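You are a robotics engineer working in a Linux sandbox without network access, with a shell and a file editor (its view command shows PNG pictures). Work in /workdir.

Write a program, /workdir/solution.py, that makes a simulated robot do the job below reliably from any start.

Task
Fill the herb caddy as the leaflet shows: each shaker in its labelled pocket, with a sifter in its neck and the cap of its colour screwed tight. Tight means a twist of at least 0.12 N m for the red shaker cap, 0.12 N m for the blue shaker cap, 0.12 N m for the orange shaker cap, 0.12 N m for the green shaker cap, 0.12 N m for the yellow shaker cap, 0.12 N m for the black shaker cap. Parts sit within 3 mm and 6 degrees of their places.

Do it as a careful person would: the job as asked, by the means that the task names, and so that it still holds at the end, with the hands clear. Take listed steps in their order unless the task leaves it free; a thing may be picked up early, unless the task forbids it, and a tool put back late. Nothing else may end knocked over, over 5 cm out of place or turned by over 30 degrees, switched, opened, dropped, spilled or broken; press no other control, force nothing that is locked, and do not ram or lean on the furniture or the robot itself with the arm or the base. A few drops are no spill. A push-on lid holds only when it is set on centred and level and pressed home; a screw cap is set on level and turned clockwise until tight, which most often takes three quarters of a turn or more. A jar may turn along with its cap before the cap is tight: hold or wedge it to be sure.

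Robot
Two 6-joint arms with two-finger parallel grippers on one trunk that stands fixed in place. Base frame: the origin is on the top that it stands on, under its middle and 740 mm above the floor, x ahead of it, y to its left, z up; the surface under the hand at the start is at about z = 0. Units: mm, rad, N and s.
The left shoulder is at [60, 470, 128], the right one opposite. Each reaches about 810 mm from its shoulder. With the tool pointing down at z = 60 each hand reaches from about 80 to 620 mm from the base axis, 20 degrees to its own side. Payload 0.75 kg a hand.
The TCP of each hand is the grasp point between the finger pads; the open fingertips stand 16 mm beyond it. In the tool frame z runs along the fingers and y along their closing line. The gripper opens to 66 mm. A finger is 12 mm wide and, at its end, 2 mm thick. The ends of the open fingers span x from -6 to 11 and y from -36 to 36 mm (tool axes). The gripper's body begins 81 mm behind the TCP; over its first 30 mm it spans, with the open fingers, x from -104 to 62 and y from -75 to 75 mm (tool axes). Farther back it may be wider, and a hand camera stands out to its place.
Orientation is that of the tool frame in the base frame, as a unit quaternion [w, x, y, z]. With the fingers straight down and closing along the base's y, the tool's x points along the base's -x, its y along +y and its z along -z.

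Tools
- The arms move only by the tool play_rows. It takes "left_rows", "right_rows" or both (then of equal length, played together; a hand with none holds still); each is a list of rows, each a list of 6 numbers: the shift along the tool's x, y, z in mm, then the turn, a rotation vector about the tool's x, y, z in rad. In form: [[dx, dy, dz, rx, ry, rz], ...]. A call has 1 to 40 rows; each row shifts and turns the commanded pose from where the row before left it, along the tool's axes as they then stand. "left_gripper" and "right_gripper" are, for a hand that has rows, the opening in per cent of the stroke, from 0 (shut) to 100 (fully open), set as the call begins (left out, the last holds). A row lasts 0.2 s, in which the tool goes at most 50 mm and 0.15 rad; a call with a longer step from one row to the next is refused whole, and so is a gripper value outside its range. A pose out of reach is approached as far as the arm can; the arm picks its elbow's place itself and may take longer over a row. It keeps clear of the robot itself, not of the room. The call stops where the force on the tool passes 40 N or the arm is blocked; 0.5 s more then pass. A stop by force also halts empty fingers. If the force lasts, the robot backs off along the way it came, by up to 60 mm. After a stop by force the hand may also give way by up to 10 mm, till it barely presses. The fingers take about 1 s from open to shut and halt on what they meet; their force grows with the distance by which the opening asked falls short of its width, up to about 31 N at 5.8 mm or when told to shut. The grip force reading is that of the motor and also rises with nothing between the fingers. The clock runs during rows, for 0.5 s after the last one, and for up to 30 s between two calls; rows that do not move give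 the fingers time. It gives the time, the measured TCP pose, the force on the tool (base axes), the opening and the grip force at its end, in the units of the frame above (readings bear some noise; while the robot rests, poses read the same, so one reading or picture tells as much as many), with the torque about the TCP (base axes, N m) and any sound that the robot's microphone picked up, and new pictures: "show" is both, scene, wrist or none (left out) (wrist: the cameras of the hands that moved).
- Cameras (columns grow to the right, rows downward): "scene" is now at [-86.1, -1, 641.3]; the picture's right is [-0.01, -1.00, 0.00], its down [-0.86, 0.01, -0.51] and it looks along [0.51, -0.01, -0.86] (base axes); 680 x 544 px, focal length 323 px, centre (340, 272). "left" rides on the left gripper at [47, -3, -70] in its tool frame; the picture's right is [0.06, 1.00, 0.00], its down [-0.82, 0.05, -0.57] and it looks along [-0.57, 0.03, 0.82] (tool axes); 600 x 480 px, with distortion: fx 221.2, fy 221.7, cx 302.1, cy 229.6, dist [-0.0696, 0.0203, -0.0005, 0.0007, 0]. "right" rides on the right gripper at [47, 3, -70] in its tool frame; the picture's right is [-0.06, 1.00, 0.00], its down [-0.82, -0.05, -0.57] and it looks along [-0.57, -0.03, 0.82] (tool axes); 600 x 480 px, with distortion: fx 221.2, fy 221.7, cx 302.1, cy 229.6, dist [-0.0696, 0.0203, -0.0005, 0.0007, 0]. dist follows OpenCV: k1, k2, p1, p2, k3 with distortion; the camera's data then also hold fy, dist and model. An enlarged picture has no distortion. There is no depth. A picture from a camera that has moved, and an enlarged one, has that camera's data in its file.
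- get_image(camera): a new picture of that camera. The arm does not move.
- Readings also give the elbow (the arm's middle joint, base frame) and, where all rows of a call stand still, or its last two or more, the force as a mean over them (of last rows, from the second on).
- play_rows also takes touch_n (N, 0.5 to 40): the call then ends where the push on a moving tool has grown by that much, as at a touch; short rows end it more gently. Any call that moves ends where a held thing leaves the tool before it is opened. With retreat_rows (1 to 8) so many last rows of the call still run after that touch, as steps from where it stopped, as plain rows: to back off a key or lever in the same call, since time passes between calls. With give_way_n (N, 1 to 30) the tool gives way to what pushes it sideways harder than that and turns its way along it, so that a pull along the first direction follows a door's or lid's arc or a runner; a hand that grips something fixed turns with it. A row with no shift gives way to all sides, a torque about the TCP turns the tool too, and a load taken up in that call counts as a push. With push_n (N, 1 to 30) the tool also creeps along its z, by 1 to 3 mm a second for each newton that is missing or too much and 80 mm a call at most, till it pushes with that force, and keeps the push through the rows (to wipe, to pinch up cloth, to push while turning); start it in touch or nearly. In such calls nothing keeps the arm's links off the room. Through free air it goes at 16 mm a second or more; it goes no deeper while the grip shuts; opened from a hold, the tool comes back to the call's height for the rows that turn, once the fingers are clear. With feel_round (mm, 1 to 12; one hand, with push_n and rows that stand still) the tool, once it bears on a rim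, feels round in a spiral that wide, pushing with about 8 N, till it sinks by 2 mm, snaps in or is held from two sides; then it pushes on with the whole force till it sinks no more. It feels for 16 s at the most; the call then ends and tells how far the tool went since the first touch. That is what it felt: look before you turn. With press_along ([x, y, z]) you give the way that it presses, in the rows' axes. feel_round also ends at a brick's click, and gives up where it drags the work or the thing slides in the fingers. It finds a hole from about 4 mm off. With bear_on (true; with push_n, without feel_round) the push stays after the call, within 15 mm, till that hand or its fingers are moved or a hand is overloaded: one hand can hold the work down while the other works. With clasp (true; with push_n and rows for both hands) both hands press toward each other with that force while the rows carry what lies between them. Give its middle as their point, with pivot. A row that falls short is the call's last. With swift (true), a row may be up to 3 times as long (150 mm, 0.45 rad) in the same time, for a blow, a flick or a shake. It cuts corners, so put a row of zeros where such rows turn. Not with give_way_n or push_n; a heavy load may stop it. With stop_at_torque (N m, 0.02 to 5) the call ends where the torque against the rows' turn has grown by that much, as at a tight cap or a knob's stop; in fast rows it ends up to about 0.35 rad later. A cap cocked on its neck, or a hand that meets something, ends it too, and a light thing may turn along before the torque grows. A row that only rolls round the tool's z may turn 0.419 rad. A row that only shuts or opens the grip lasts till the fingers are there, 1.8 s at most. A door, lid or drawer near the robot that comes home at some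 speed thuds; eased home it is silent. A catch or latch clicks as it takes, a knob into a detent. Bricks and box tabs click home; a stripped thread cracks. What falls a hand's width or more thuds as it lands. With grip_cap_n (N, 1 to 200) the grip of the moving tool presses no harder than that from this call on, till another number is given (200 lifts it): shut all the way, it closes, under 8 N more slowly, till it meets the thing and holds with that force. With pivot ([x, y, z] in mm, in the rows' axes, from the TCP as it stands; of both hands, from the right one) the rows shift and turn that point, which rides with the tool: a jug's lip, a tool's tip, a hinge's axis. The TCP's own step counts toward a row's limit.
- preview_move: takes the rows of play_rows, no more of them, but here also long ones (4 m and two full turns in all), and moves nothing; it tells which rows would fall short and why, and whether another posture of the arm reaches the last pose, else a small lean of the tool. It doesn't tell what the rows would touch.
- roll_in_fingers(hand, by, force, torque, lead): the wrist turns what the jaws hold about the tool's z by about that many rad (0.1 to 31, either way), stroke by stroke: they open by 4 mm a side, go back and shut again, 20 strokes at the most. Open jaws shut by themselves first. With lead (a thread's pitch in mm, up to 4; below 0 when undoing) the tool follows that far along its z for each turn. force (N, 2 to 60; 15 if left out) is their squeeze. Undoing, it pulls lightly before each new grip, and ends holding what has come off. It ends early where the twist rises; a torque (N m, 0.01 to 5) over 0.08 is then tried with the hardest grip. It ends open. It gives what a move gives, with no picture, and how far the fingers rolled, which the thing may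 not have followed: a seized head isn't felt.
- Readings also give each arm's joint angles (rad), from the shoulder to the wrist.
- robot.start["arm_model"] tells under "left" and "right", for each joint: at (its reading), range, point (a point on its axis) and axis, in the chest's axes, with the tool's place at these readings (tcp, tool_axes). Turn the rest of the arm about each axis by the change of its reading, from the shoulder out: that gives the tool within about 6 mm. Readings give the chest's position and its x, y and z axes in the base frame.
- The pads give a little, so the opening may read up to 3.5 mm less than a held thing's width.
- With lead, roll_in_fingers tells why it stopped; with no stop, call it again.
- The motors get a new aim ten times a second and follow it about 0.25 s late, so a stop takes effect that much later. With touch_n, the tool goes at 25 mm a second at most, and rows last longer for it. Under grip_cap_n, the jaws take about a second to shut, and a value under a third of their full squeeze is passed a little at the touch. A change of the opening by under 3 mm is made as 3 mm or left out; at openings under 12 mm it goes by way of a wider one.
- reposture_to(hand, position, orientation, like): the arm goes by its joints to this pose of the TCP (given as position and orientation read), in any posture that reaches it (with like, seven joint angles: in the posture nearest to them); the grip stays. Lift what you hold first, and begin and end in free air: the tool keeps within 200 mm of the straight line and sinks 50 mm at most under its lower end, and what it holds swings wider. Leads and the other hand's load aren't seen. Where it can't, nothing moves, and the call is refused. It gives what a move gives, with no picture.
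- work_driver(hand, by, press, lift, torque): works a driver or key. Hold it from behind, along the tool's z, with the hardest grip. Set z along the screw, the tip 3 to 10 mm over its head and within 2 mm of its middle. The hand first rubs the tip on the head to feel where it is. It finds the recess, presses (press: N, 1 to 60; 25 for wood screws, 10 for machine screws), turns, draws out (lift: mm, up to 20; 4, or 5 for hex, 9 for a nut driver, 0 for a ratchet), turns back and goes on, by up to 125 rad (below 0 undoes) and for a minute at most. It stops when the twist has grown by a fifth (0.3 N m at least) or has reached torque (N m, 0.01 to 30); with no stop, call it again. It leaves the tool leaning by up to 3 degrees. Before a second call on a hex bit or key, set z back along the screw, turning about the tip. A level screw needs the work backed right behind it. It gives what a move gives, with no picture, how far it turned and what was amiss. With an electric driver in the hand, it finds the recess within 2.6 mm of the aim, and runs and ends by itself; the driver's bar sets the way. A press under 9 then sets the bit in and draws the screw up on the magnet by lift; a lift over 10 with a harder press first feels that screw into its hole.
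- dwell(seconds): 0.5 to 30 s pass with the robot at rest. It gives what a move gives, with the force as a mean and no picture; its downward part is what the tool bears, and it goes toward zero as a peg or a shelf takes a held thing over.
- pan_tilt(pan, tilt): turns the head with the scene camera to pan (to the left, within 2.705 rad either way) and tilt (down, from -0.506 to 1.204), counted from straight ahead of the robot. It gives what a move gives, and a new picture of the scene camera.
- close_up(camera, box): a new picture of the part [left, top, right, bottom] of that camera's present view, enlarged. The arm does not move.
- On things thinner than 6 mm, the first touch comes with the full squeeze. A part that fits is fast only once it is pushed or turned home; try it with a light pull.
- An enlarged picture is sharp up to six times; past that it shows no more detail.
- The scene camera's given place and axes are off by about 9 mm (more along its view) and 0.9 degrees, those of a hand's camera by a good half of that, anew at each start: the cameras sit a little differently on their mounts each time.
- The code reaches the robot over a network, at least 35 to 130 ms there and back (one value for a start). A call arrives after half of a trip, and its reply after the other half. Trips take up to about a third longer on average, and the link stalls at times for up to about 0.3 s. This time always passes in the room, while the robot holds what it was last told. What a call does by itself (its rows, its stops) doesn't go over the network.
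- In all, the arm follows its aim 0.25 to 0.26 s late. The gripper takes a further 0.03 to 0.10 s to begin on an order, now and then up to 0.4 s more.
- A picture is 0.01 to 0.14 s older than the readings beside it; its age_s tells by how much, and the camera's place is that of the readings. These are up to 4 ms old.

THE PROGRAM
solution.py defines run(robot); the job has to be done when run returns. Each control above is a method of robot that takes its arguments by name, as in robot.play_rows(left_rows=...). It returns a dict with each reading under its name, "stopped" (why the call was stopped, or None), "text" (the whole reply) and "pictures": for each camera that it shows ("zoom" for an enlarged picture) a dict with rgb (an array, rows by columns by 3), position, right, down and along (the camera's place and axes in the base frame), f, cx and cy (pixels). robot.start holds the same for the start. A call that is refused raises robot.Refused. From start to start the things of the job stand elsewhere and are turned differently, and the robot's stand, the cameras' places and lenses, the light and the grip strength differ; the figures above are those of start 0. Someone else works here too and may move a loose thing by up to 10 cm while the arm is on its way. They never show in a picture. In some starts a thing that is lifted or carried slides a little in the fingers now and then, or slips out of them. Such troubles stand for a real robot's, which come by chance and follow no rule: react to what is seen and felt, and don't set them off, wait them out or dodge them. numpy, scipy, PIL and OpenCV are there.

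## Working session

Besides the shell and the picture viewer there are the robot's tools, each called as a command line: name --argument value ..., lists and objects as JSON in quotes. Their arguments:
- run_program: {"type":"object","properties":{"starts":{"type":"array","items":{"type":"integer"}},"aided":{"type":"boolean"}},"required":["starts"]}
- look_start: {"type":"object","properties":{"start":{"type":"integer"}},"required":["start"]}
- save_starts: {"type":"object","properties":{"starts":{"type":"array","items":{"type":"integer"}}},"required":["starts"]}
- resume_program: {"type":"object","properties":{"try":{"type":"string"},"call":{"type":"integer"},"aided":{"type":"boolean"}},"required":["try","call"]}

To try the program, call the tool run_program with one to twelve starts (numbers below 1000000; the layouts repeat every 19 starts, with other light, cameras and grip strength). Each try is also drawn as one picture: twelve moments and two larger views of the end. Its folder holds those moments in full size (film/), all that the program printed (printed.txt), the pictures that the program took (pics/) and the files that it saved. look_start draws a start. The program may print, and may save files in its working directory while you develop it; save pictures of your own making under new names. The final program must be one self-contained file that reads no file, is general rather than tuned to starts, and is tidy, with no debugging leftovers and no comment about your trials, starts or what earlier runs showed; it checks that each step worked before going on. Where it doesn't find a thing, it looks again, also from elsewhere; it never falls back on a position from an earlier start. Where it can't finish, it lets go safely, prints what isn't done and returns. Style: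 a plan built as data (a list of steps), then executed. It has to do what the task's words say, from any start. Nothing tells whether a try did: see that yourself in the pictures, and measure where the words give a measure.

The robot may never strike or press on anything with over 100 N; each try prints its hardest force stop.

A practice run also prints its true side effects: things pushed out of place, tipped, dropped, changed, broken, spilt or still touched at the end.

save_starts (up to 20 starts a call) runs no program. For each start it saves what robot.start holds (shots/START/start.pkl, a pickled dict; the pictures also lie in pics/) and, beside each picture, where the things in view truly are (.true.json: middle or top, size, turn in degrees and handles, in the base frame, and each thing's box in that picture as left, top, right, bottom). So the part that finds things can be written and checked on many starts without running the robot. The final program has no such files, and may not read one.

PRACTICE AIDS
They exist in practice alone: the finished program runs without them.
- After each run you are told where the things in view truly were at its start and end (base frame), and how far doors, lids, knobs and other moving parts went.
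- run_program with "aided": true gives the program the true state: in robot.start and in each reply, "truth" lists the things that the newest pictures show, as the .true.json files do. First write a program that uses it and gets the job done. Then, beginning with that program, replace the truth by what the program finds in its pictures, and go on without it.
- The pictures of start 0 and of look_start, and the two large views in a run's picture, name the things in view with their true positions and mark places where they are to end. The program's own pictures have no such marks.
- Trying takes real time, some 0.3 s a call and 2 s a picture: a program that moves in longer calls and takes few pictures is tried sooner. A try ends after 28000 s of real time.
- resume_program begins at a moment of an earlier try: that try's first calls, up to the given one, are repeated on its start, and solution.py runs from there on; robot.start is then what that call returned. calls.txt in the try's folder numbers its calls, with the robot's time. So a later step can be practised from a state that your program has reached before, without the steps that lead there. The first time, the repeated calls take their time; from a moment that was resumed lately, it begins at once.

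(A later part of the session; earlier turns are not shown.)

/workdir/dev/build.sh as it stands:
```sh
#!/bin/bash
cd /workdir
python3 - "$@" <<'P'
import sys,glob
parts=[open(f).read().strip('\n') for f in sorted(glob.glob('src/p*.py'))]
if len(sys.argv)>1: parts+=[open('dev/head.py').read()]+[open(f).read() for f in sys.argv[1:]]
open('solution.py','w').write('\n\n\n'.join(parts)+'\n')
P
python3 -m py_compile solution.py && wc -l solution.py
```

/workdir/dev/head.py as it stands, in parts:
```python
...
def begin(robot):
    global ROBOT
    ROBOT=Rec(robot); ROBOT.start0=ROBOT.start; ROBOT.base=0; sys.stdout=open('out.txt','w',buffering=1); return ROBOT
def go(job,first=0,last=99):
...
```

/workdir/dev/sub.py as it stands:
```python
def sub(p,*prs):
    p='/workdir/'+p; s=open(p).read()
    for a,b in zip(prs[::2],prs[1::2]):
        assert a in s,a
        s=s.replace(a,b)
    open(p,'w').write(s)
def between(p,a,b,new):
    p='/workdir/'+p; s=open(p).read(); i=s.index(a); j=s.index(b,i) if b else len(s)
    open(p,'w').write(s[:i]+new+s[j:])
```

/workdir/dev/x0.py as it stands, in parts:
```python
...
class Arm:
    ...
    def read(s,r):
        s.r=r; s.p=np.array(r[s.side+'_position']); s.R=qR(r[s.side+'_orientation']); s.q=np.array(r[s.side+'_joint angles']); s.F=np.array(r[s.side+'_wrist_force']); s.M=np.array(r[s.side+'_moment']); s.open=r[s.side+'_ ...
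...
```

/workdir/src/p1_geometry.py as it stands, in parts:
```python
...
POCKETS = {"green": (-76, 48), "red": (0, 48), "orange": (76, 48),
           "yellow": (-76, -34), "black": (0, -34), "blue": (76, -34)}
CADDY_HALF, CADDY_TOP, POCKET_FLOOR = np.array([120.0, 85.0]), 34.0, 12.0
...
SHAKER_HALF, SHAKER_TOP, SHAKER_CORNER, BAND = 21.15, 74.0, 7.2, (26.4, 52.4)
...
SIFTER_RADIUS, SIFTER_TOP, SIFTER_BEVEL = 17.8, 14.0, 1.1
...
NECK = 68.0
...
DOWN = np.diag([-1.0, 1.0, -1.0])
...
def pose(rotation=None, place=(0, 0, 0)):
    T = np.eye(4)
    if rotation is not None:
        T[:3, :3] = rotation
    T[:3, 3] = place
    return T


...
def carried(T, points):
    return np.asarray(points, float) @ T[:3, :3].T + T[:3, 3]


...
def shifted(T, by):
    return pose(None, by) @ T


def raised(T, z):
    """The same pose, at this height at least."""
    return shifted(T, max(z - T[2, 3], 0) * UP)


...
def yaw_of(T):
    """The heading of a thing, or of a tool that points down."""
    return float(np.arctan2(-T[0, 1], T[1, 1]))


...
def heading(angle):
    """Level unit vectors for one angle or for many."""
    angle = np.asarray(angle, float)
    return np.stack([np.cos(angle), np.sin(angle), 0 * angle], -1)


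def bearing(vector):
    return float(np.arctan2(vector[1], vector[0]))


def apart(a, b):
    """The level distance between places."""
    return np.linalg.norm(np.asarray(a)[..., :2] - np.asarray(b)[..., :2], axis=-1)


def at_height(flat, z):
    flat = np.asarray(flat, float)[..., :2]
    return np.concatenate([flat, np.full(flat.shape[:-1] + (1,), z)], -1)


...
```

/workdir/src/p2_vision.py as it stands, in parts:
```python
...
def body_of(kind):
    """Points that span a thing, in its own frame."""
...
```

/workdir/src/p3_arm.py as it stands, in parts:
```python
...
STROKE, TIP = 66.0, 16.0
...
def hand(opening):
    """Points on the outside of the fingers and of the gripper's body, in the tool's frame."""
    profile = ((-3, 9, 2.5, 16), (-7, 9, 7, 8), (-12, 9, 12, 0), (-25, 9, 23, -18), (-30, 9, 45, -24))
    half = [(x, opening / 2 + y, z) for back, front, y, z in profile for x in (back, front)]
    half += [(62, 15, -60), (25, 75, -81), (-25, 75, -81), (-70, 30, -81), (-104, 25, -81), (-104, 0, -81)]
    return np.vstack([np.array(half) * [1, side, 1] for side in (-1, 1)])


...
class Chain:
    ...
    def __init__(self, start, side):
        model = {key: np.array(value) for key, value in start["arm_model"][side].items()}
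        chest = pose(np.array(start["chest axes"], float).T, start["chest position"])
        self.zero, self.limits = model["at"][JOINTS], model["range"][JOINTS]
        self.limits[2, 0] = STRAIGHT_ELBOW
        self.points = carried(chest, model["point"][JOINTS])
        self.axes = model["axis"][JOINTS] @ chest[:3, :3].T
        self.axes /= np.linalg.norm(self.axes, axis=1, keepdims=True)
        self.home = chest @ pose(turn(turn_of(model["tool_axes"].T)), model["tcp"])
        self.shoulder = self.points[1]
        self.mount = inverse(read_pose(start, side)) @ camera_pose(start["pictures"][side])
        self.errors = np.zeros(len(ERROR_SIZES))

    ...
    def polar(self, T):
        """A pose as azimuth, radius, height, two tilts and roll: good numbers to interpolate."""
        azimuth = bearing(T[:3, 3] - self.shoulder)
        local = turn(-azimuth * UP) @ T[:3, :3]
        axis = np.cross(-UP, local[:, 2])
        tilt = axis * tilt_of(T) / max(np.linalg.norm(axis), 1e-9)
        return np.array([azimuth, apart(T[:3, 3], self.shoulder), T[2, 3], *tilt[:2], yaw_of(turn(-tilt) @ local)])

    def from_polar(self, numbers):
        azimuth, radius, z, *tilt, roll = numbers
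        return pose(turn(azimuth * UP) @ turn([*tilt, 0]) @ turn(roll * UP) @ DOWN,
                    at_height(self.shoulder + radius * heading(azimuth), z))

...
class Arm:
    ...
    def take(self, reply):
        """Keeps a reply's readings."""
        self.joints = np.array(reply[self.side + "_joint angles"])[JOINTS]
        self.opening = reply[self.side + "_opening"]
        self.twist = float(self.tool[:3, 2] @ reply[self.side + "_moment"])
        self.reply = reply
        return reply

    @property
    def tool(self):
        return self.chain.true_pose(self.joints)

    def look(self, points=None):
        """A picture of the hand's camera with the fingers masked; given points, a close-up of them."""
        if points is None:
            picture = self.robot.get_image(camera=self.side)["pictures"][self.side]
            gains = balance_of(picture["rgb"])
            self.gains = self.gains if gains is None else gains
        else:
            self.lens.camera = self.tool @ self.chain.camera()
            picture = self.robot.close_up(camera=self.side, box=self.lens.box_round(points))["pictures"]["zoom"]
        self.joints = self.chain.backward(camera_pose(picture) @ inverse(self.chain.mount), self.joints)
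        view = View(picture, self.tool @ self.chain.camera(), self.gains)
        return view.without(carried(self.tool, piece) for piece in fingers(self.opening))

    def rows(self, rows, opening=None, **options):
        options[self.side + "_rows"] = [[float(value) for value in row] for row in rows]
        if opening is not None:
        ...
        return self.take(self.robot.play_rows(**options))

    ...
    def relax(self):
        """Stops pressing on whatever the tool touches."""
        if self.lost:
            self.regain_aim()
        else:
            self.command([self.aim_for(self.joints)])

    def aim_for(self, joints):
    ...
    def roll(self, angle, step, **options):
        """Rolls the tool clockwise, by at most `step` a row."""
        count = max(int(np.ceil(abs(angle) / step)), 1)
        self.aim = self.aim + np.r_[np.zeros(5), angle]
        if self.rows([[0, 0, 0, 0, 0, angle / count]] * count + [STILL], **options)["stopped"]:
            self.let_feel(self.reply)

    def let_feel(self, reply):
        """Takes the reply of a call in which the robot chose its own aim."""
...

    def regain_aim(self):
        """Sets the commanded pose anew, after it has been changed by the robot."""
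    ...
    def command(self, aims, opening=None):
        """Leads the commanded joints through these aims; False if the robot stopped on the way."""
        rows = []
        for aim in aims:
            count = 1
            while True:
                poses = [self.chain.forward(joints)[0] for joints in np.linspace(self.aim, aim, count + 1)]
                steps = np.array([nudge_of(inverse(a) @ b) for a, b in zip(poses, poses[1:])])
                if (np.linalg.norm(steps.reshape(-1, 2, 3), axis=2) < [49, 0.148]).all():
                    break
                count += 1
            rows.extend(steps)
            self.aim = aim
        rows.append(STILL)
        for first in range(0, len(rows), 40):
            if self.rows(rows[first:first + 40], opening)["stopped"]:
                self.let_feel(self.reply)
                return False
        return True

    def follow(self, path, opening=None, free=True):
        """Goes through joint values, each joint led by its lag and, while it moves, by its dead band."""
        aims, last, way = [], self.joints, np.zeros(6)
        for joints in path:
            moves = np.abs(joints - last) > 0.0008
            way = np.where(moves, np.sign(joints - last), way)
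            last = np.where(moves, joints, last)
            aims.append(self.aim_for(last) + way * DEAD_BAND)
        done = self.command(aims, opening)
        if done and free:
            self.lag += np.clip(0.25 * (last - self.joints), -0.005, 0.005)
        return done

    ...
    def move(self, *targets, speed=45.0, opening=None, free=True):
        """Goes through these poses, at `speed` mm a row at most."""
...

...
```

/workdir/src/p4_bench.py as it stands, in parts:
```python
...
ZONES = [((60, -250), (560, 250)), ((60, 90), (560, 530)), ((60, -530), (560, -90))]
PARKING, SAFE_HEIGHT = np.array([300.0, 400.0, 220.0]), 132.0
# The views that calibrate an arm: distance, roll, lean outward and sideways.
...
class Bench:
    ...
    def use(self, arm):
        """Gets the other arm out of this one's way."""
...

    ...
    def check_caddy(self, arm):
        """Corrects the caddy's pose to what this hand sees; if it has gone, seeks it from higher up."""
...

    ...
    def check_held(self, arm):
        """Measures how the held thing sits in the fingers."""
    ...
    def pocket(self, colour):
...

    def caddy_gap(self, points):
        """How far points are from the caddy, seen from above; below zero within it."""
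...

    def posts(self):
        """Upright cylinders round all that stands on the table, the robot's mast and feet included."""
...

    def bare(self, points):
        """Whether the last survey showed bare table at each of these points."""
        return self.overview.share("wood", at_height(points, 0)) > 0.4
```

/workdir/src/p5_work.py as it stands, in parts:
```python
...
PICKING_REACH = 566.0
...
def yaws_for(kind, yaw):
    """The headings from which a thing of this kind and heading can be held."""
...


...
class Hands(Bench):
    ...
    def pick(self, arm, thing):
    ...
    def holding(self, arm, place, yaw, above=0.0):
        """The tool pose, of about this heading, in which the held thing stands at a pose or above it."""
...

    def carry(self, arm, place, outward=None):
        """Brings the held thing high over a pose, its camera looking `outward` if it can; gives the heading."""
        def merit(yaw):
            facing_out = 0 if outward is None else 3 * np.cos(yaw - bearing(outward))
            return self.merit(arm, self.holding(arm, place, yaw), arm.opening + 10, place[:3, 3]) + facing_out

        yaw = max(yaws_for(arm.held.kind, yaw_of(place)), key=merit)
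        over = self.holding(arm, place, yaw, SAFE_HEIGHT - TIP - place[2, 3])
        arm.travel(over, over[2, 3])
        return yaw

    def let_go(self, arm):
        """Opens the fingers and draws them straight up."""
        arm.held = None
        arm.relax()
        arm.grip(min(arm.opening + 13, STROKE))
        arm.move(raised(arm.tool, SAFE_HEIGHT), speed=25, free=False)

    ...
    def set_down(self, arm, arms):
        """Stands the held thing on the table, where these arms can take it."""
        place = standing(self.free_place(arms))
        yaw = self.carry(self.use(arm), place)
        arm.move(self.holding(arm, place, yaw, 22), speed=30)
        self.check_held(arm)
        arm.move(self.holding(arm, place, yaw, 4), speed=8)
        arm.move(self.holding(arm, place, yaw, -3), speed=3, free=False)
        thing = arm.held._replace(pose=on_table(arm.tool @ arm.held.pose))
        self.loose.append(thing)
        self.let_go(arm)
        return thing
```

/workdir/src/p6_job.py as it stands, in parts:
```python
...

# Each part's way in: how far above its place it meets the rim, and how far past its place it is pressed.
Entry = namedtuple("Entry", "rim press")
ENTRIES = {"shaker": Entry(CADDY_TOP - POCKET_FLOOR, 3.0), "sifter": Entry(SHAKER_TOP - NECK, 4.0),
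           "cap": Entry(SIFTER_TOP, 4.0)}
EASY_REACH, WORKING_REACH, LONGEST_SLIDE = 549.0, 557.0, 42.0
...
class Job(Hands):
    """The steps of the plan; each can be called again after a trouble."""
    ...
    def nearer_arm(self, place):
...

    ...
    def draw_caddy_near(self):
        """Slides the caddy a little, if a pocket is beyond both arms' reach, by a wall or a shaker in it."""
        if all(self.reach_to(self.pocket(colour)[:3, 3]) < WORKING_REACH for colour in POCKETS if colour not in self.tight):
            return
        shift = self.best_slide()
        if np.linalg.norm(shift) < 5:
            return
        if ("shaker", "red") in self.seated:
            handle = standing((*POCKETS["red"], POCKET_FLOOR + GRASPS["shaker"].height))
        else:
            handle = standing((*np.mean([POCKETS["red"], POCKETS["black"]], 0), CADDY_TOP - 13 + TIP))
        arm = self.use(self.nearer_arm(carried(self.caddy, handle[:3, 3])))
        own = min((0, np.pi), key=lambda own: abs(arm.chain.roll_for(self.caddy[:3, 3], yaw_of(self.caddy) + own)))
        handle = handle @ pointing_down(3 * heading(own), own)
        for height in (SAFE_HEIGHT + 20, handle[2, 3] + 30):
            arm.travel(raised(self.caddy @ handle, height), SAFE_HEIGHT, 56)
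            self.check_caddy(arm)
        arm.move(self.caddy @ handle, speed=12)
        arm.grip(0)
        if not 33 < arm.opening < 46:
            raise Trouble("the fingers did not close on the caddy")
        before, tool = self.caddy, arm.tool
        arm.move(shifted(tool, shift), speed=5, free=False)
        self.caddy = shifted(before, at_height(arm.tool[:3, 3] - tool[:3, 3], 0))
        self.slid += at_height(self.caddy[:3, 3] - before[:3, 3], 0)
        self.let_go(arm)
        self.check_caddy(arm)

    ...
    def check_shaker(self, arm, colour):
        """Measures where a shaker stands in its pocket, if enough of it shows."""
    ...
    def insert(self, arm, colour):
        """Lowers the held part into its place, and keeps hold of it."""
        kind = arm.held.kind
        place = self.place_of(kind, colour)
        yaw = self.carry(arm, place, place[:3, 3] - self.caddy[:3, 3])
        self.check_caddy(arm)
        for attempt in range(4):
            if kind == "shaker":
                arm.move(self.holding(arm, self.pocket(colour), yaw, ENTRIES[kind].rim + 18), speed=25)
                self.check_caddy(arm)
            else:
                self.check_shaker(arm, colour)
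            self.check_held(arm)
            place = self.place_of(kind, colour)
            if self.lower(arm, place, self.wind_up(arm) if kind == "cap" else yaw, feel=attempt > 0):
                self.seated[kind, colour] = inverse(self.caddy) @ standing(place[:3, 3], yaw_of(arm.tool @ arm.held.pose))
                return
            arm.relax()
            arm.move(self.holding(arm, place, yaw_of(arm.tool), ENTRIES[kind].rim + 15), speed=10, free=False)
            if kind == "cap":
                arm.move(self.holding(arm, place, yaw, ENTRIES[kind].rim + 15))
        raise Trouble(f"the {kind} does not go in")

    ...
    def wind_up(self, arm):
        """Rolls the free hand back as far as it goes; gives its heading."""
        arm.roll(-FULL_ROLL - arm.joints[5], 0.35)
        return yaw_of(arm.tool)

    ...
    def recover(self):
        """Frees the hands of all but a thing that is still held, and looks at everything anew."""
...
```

View /workdir/pics/m.png

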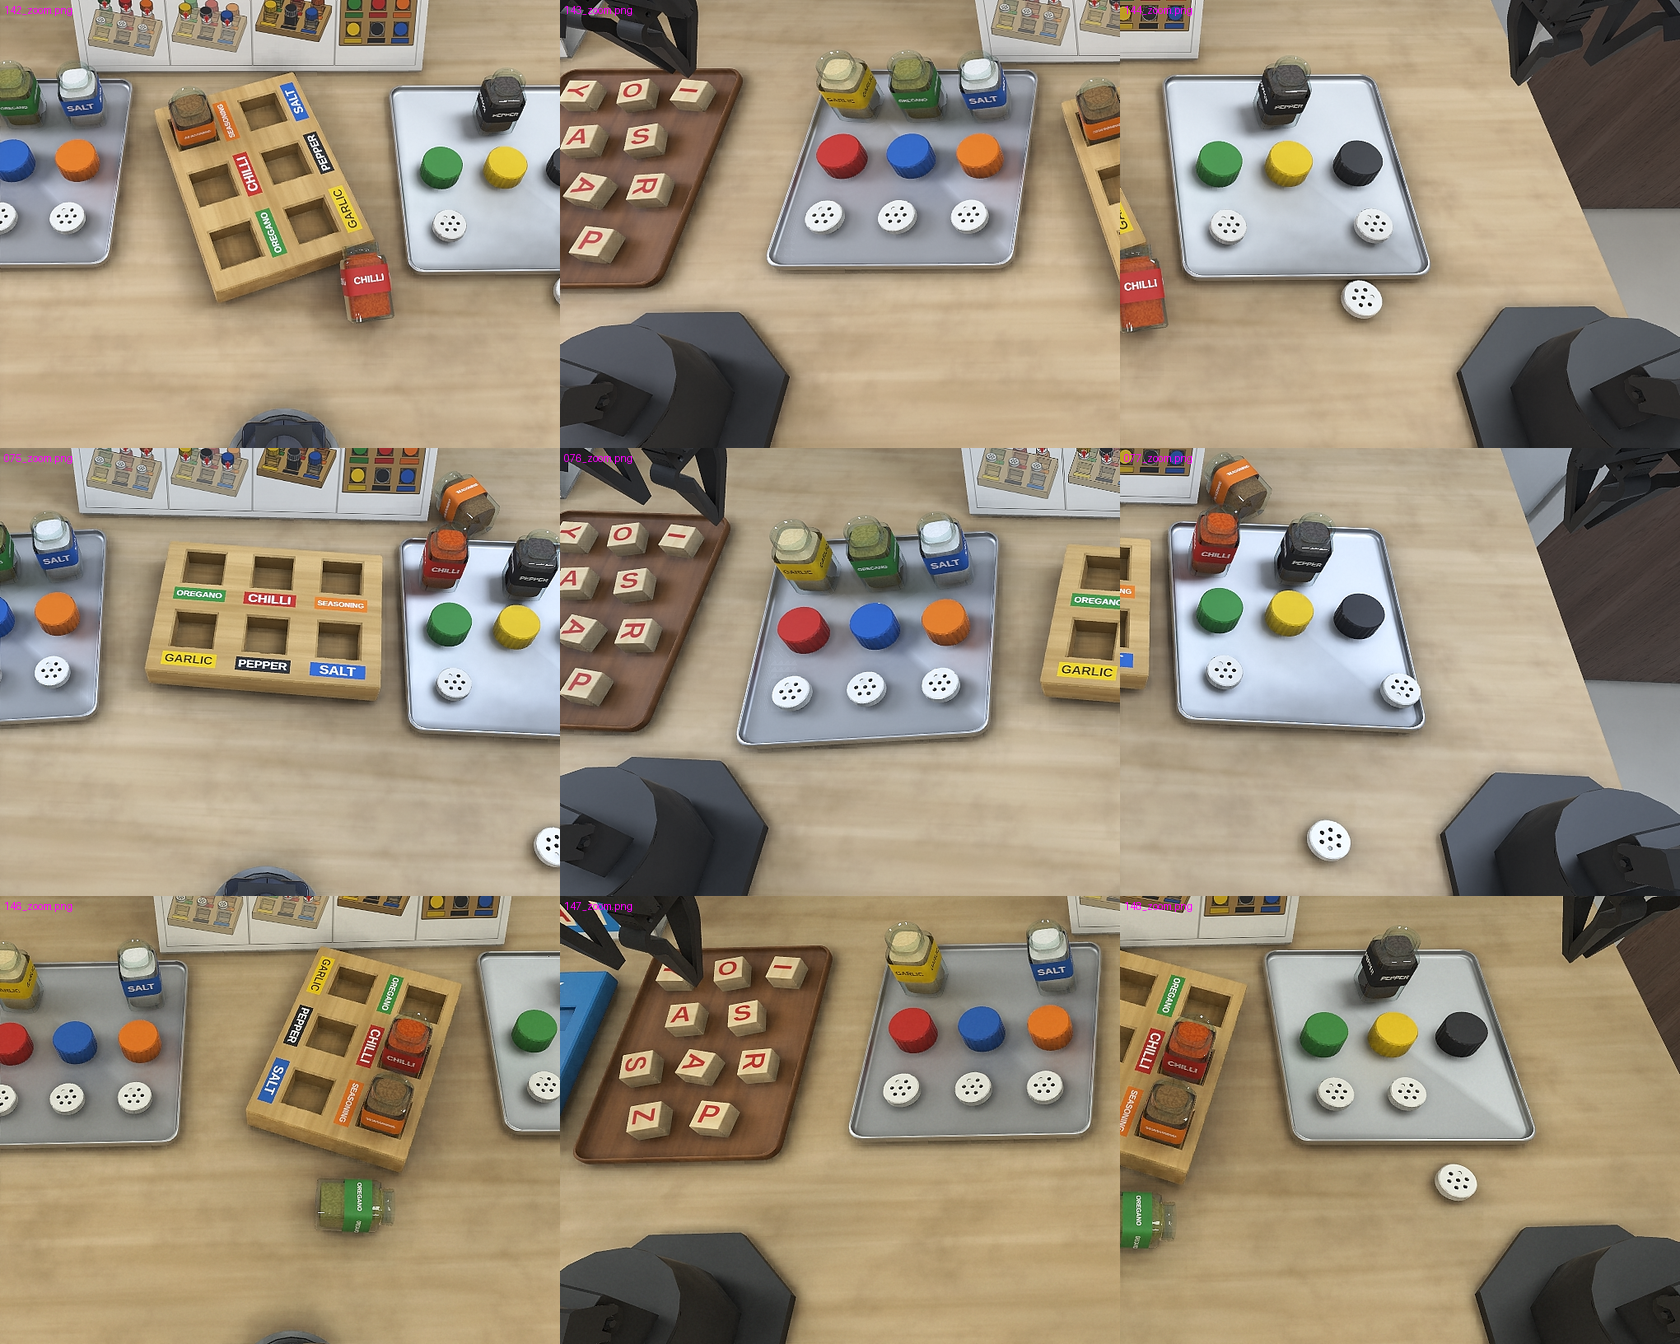

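```bash
cd /workdir && sed -n '/STEP 4/,/STEP 6/p' runs/024_start6/out.txt | cut -c1-110; sed -n '/STEP 10/,/STEP 11/p' runs/024_start6/out.txt | cut -c1-110; echo; awk '$1>=44 && $1<=54 || $1>=558 && $1<=566' runs/024_start9/moves.txt | cut -c1-140| sed 's/play //'; sed -n '/STEP 3/,/STEP 4/p' runs/024_start9/out.txt | head -8 | cut -c1-110
```

```text
STEP 4 stand the red shaker in its pocket call 76 t 130.0 real 117
      see shaker red w20 [-1.1  0.8  2.9 -0.1 -0.  -0.9] s0.76 n84 #78
      see shaker red w8 [ 0.2 -0.  -0.  -0.   0.   1.2] s0.90 n100 #80
    pick ('right', 'shaker', 'red', '[ 456.5 -216.9    1.2] y88.0 t0.1', 41.2) #76-83
    check_caddy [-0.2  1.   0.2  0. ] #84-85
    check_caddy [ 0.2 -0.  -0.  -0. ] #86-87
      see shaker red w8 [ 2.3 -1.1  0.1  0.6 -0.1 -0.9] s0.82 n67 #88
    check_held [ 0.8 -1.1 58.6] y0.5 t0.6 #87-88
    lower (np.True_, '[-0.7  0.1 -0.3 -0.1 -0.1]', 'r443') #88-92
    check_caddy [ 0.1 -0.  -0.1  0. ] #95-96
      see shaker red w10 [-0.8 -0.4  0.  -0.  -0.1  0.6] s0.81 n91 #97
    confirm [0.8 0.4 0. ] y-179.3 t0.1 #95-97
STEP 5 stand the green shaker in its pocket call 97 t 156.4 real 144
      see shaker green w20 [-3.   1.5  1.1  0.1  0.  -0.4] s0.71 n79 #100
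      see shaker green w8 [-0.1 -0.3 -0.7 -0.1  0.1 -0.1] s0.85 n94 #102
    pick ('left', 'shaker', 'green', '[437.1 263.8   2.2] y8.0 t0.2', 41.2) #97-106
      see shaker green w8 [ 0.2 -1.5  1.1 -0.1 -0.4  0.3] s0.85 n67 #109
    check_held [ 2.1  0.2 57.5] y-90.3 t0.3 #108-109
    set_down [154.3  75.3   0. ] y0.2 t0.0 #106-114
      see shaker green w20 [ 1.7  0.9 -1.1  0.1 -0.  -0.3] s0.72 n81 #117
      see shaker green w8 [-0.2 -0.6  1.1  0.  -0.   0.1] s0.89 n100 #119
    pick ('right', 'shaker', 'green', '[154.3  75.3   0. ] y0.2 t0.0', 41.2) #114-122
    check_caddy [-0.1  0.4  0.1  0. ] #123-124
    check_caddy [ 0.2  0.  -0.2 -0. ] #125-126
      see shaker green w8 [ 2.4 -1.2  1.1  0.   0.2 -0.1] s0.84 n69 #127
    check_held [ 1.  -1.2 57.1] y90.1 t0.3 #126-127
    lower (np.True_, '[ 0.2  0.6  0.6 -0.1 -0.1]', 'r491') #127-131
    check_caddy [-0.1  0.1  0.3  0. ] #134-135
      see shaker green w10 [-0.3  0.3 -0.6 -0.   0.   0.1] s0.67 n75 #136
    confirm [ 0.3 -0.3 -0.6] y89.8 t0.0 #134-136
STEP 6 stand the blue shaker in its pocket call 136 t 214.0 real 195
STEP 10 put a sifter in the red shaker call 266 t 404.8 real 396
      see sifter None w20 [-1.2  1.   1.5 -0.3  1.3  0.4] s1.00 n98 #268
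      see sifter None w8 [-0.5  0.1  0.9  0.1  0.6  0.1] s0.99 n99 #270
    pick ('right', 'sifter', None, '[ 313.9 -296.4    1.4] y32.5 t0.1', 33.8) #266-278
    check_caddy [ 0.   0.8  0.  -0. ] #279-280
      see shaker red w2 [-0.7 -0.1  0.  -0.2 -0.1  0.4] s0.74 n72 #281
      see sifter None w8 [-0.9 -0.9  0.  -0.1 -0.1 -0.7] s0.97 n89 #282
    check_held [ 1.3 -1.1 23.3] y0.6 t0.2 #281-282
      see sifter None w8 [-0.5  0.1  0.6  0.2  0.5 -0.2] s1.00 n93 #287
    check_held [ 1.6 -1.5 22.6] y0.8 t0.5 #286-287
    lower (np.True_, '[2.  1.2 1.  0.3 0.5]', 'r443') #282-287
    check_caddy [ 0.6 -0.1  0.8  0. ] #290-291
      see sifter red w10 [ 1.2  0.8 -0.1 -0.4  0.2  0.2] s1.00 n99 #292
    confirm [-0.5 -0.7 67.9] y106.0 t0.4 #290-292
STEP 11 put a sifter in the green shaker call 292 t 436.2 real 428

44 87.7 left 33 {} [294.3, 389.7, 227.4] q7 0.042 F [6.3, -2.0, 2.2] Mz 0.05 op 66.0 0.0  
45 91.9 right 18 {'right_gripper': 84.84848484848484} [324.8, -18.8, 154.1] q7 1.051 F [-6.7, -10.6, -3.7] Mz 0.0 op 56.0 0.0  
47 93.4 right 4 {'right_gripper': 84.84848484848484} [325.2, -16.5, 69.6] q7 1.054 F [1.3, 1.7, 3.7] Mz -0.03 op 56.0 0.0  
49 95.1 right 5 {} [325.2, -16.7, 38.4] q7 1.051 F [0.8, 1.3, 2.4] Mz 0.04 op 56.0 0.0  
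50 96.7 right 1 {'right_gripper': 0.0} [325.1, -16.6, 37.4] q7 1.051 F [3.2, 3.8, 6.9] Mz -0.02 op 38.2 26.1  
51 98.3 right 5 {} [325.2, -15.1, 37.1] q7 1.058 F [-6.5, -15.8, 3.1] Mz 0.12 op 38.2 25.2  
52 99.3 right 2 {} [325.3, -15.0, 37.1] q7 1.058 F [-3.7, -6.3, -1.4] Mz -0.04 op 38.2 26.1  
53 100.8 right 1 {'right_gripper': 77.57575757575758} [324.9, -15.6, 37.2] q7 1.058 F [-2.9, -5.6, -0.7] Mz 0.03 op 51.1 0.0  
54 102.6 right 6 {} [325.8, -13.9, 130.5] q7 1.058 F [0.6, 0.2, -5.0] Mz -0.01 op 51.1 0.1  
558 766.4 left 21 {} [244.8, -49.2, 142.3] q7 -1.1 F [-5.0, 14.7, -3.4] Mz -0.01 op 42.8 26.0  
562 768.6 left 6 {} [244.5, -48.1, 136.3] q7 0.592 F [-4.3, 8.6, -3.9] Mz 0.03 op 42.8 26.4  
563 772.9 left 26 {} [243.6, -49.5, 141.2] q7 3.06 F [-2.3, 3.0, -0.3] Mz -0.04 op 42.8 25.5  
564 774.0 left 3 {} [240.3, -61.0, 126.8] q7 2.991 F [6.4, -12.3, 6.3] Mz -0.02 op 42.8 26.1  
565 775.2 left 3 {} [207.1, -84.8, 125.6] q7 3.046 F [4.5, -12.4, 0.7] Mz -0.03 op 42.8 25.9  
566 776.8 left 7 {} [231.3, -65.3, 151.1] q7 3.061 F [0.2, 0.0, -3.9] Mz -0.04 op 42.8 26.0  
STEP 3 stand the orange shaker in its pocket call 43 t 80.1 real 73
    best_slide (array([-9.,  9.,  0.]), np.float64(561.225328241225), np.float64(548.5929783937647)) #43-43
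    check_caddy [ 0.  -0.1 -0.1 -0. ] #45-46
    check_caddy [-0.1 -0.1 -0.3 -0. ] #47-48
    check_caddy [-0.2  0.6  0.6 -0.2] #54-55
      see shaker orange w20 [-0.3  1.   2.4  0.  -0.  -0.2] s0.71 n79 #57
      see shaker orange w8 [-0.1  0.2  0.2  0.1 -0.1 -0. ] s0.86 n96 #59
    pick ('right', 'shaker', 'orange', '[ 400.8 -319.8    1.7] y7.7 t0.1', 41.4) #55-62
```

```bash
cd /workdir && python3 - <<'E'
import sys; sys.path.insert(0,'dev')
from sub import *
sub('src/p3_arm.py','''        self.twist = float(self.tool[:3, 2] @ reply[self.side + "_moment"])
''','''        self.twist = -float(self.tool[:3, 2] @ reply[self.side + "_moment"])
''','''        self.shoulder = self.points[1]
''','''        self.shoulder = self.points[1]
        self.clockwise = np.sign(self.axes[5] @ self.home[:3, 2])
''','''    def look(self, points=None):''','''    @property
    def wrist(self):
        """How far the wrist is rolled clockwise."""
        return self.chain.clockwise * self.joints[5]

    def look(self, points=None):''','''self.aim + np.r_[np.zeros(5), angle]''','''self.aim + np.r_[np.zeros(5), self.chain.clockwise * angle]''',
'''            if self.rows(rows[first:first + 40], opening)["stopped"]:
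                self.let_feel(self.reply)
                return False
        return True
''','''            if self.rows(rows[first:first + 40], opening)["stopped"]:
                break
        if self.reply["stopped"] or np.abs(self.aim - self.joints).max() > 0.25:
            self.let_feel(self.reply)
            return False
        return True
''','''        if self.lost:
            self.move(raised(here, height), free=False)
            self.regain_aim()
            here = self.tool
        over =''','''        over =''','''        aims, last, way = [], self.joints, np.zeros(6)
''','''        if self.lost:
            self.regain_aim()
        aims, last, way = [], self.joints, np.zeros(6)
''')
s=open('src/p6_job.py').read()
s=s.replace('arm.joints[5]','arm.wrist')
open('src/p6_job.py','w').write(s)
sub('src/p6_job.py','''        arm.move(shifted(tool, shift), speed=5, free=False)
''','''        lead = shift
        for _ in range(5):
            arm.move(shifted(tool, lead), speed=5, free=False)
            left = shift - at_height(arm.tool[:3, 3] - tool[:3, 3], 0)
            if left @ shift < 2.5 * np.linalg.norm(shift):
                break
            lead = lead + 0.7 * left
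''')
sub('src/p4_bench.py','''    def bare(self''','''    def headroom(self, arm, places):
        """How high the TCP has to be at each place for the hand and its load to pass over all there."""
        kind, _, seat = arm.held
        load = carried(seat, body_of(kind))
        rings = [(np.hypot(*load[:, :2].T).max(), load[:, 2].max())]
        rings += [(np.hypot(x, y), z) for x, y, z in hand(arm.opening) if y >= 0]
        tops = [(self.caddy_gap(places), CADDY_TOP), (np.zeros(len(places)), TRAY_RIM)]
        tops += [(apart(places, post.place) - post.radius, post.top) for post in self.posts()]
        return MARGIN + np.max([np.where(gap < radius + MARGIN, top + depth, 0)
                                for gap, top in tops for radius, depth in rings], 0)

    def bare(self''','''PARKING, SAFE_HEIGHT = np.array([300.0, 400.0, 220.0]), 132.0''','''PARKING, SAFE_HEIGHT, MARGIN, TRAY_RIM = np.array([300.0, 400.0, 220.0]), 132.0, 12.0, 16.0''')
between('src/p5_work.py','    def carry(','    def let_go(','''    def low_route(self, arm, target):
        """Poses on the lowest way to a target: whatever slips from the fingers should not fall far."""
        chain, ends = arm.chain, np.array([arm.tool[:3, 3], target[:3, 3]])
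        detours = np.vstack([np.zeros(3), 75 * heading(np.arange(12) * np.pi / 6)])
        routes = []
        for first in ends[0] + detours:
            for last in ends[1] + detours:
                corners = np.array([ends[0], first, last, ends[1]])
                along = np.r_[0, np.cumsum(apart(corners[1:], corners[:-1]))]
                marks = np.linspace(0, along[-1], int(along[-1] / 12) + 2)
                places = np.stack([np.interp(marks, along, part) for part in corners.T], 1)
                radii = chain.radius(places)
                if places[:, 0].max() < ends[:, 0].max() + 10 and radii.max() < max(PICKING_REACH, *radii[[0, -1]]) + 1:
                    routes.append(places)
        heights = np.split(self.headroom(arm, np.vstack(routes)), np.cumsum([len(places) for places in routes])[:-1])
        places, heights = min(zip(routes, heights), key=lambda pair: np.sum((pair[1] - arm.held.pose[2, 3] + 20) ** 2))
        heights = np.minimum(heights, SAFE_HEIGHT - TIP + arm.held.pose[2, 3])
        heights[-1] = max(heights[-1], target[2, 3])
        steps = np.abs(np.arange(len(places)) - np.arange(len(places))[:, None])
        places[:, 2] = np.max(heights - 14 * np.maximum(steps - 1, 0), 1)
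        attitudes = np.linspace(chain.polar(arm.tool)[3:], chain.polar(target)[3:], len(places))
        return [chain.from_polar(np.r_[chain.polar(pose(DOWN, place))[:3], attitude])
                for place, attitude in zip(places, attitudes)]

    def carry(self, arm, place, above, outward=None):
        """Brings the held thing over a pose, its camera looking `outward` if it can; gives the heading."""
        def merit(yaw):
            facing_out = 0 if outward is None else 3 * np.cos(yaw - bearing(outward))
            return self.merit(arm, self.holding(arm, place, yaw), arm.opening + 10, place[:3, 3]) + facing_out

        yaw = max(yaws_for(arm.held.kind, yaw_of(place)), key=merit)
        target = self.holding(arm, place, yaw, above)
        route = self.low_route(arm, target)
        arm.move(route[0], *route[1:-1:2], route[-1], target, speed=35)
        return yaw

''')
sub('src/p5_work.py','''        yaw = self.carry(self.use(arm), place)
        arm.move(self.holding(arm, place, yaw, 22), speed=30)
''','''        yaw = self.carry(self.use(arm), place, 22)
''')
sub('src/p6_job.py','''        yaw = self.carry(arm, place, place[:3, 3] - self.caddy[:3, 3])
        self.check_caddy(arm)
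        for attempt in range(4):
            if kind == "shaker":
                arm.move(self.holding(arm, self.pocket(colour), yaw, ENTRIES[kind].rim + 18), speed=25)
                self.check_caddy(arm)
            else:
                self.check_shaker(arm, colour)
''','''        yaw = self.carry(arm, place, ENTRIES[kind].view, place[:3, 3] - self.caddy[:3, 3])
        for attempt in range(4):
            self.check_caddy(arm)
            if kind != "shaker":
                self.check_shaker(arm, colour)
''','''            arm.move(self.holding(arm, place, yaw_of(arm.tool), ENTRIES[kind].rim + 15), speed=10, free=False)
            if kind == "cap":
                arm.move(self.holding(arm, place, yaw, ENTRIES[kind].rim + 15))
''','''            arm.move(raised(arm.tool, self.holding(arm, place, yaw, ENTRIES[kind].view)[2, 3]), speed=10, free=False)
            arm.move(self.holding(arm, place, yaw, ENTRIES[kind].view))
''','''# Each part's way in: how far above its place it meets the rim, and how far past its place it is pressed.
Entry = namedtuple("Entry", "rim press")
ENTRIES = {"shaker": Entry(CADDY_TOP - POCKET_FLOOR, 3.0), "sifter": Entry(SHAKER_TOP - NECK, 4.0),
           "cap": Entry(SIFTER_TOP, 4.0)}''','''# Each part's way in: how far above its place the last look is taken and the rim is met, and how far
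# past its place it is pressed.
Entry = namedtuple("Entry", "view rim press")
ENTRIES = {"shaker": Entry(40.0, CADDY_TOP - POCKET_FLOOR, 3.0), "sifter": Entry(32.0, SHAKER_TOP - NECK, 4.0),
           "cap": Entry(35.0, SIFTER_TOP, 4.0)}''')
E
cat > dev/e10.py <<'E'
def run(robot):
    robot=begin(robot); job=Job(robot); go(job,0,3)
    todo=[t for k in ('shaker','sifter','cap','sifter','cap') for t in job.loose if t.kind==k]
    jars=[t for t in todo if t.kind=='shaker']; rest=todo[len(jars):]
    todo=rest[:12]+jars+rest[12:18]
    for i,t in enumerate(todo):
        now=[o for o in job.loose if o[:2]==t[:2] and apart(o.pose[:3,3],t.pose[:3,3])<15]
        if not now: print('gone',t[:2]); continue
        t=now[0]; arm=job.nearer_arm(t.pose[:3,3])
        try:
            job.pick(arm,t); t0=robot.t
            c=min(POCKETS,key=lambda c:arm.chain.radius(job.pocket(c)[:3,3])); p=job.pocket(c)
            job.carry(arm,p,40 if t.kind=='shaker' else 100)
            job.check_held(arm)
            place=t.pose
            yaw=job.carry(arm,place,22); job.check_held(arm)
            arm.move(job.holding(arm,place,yaw,4),speed=8); arm.move(job.holding(arm,place,yaw,-3),speed=3,free=False)
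            job.loose.append(arm.held._replace(pose=arm.tool@arm.held.pose)); job.let_go(arm)
            print('OK',i,t.kind)
        except Trouble as e:
            print('LOST',i,t[:2],str(e)[:90],'at',arm.tool[:3,3],'call',robot.n,'t',robot.t)
            job.recover(); print('  after',robot.n,[(k,sum(o.kind==k for o in job.loose)) for k in('shaker','sifter','cap')],[(x['name'][:8],x['centre']) for x in robot.truth if t.kind in x['name'] and ('cap' in x['name'])==(t.kind=='cap')])
E
dev/build.sh dev/e10.py
```

```text
1723 solution.py
```

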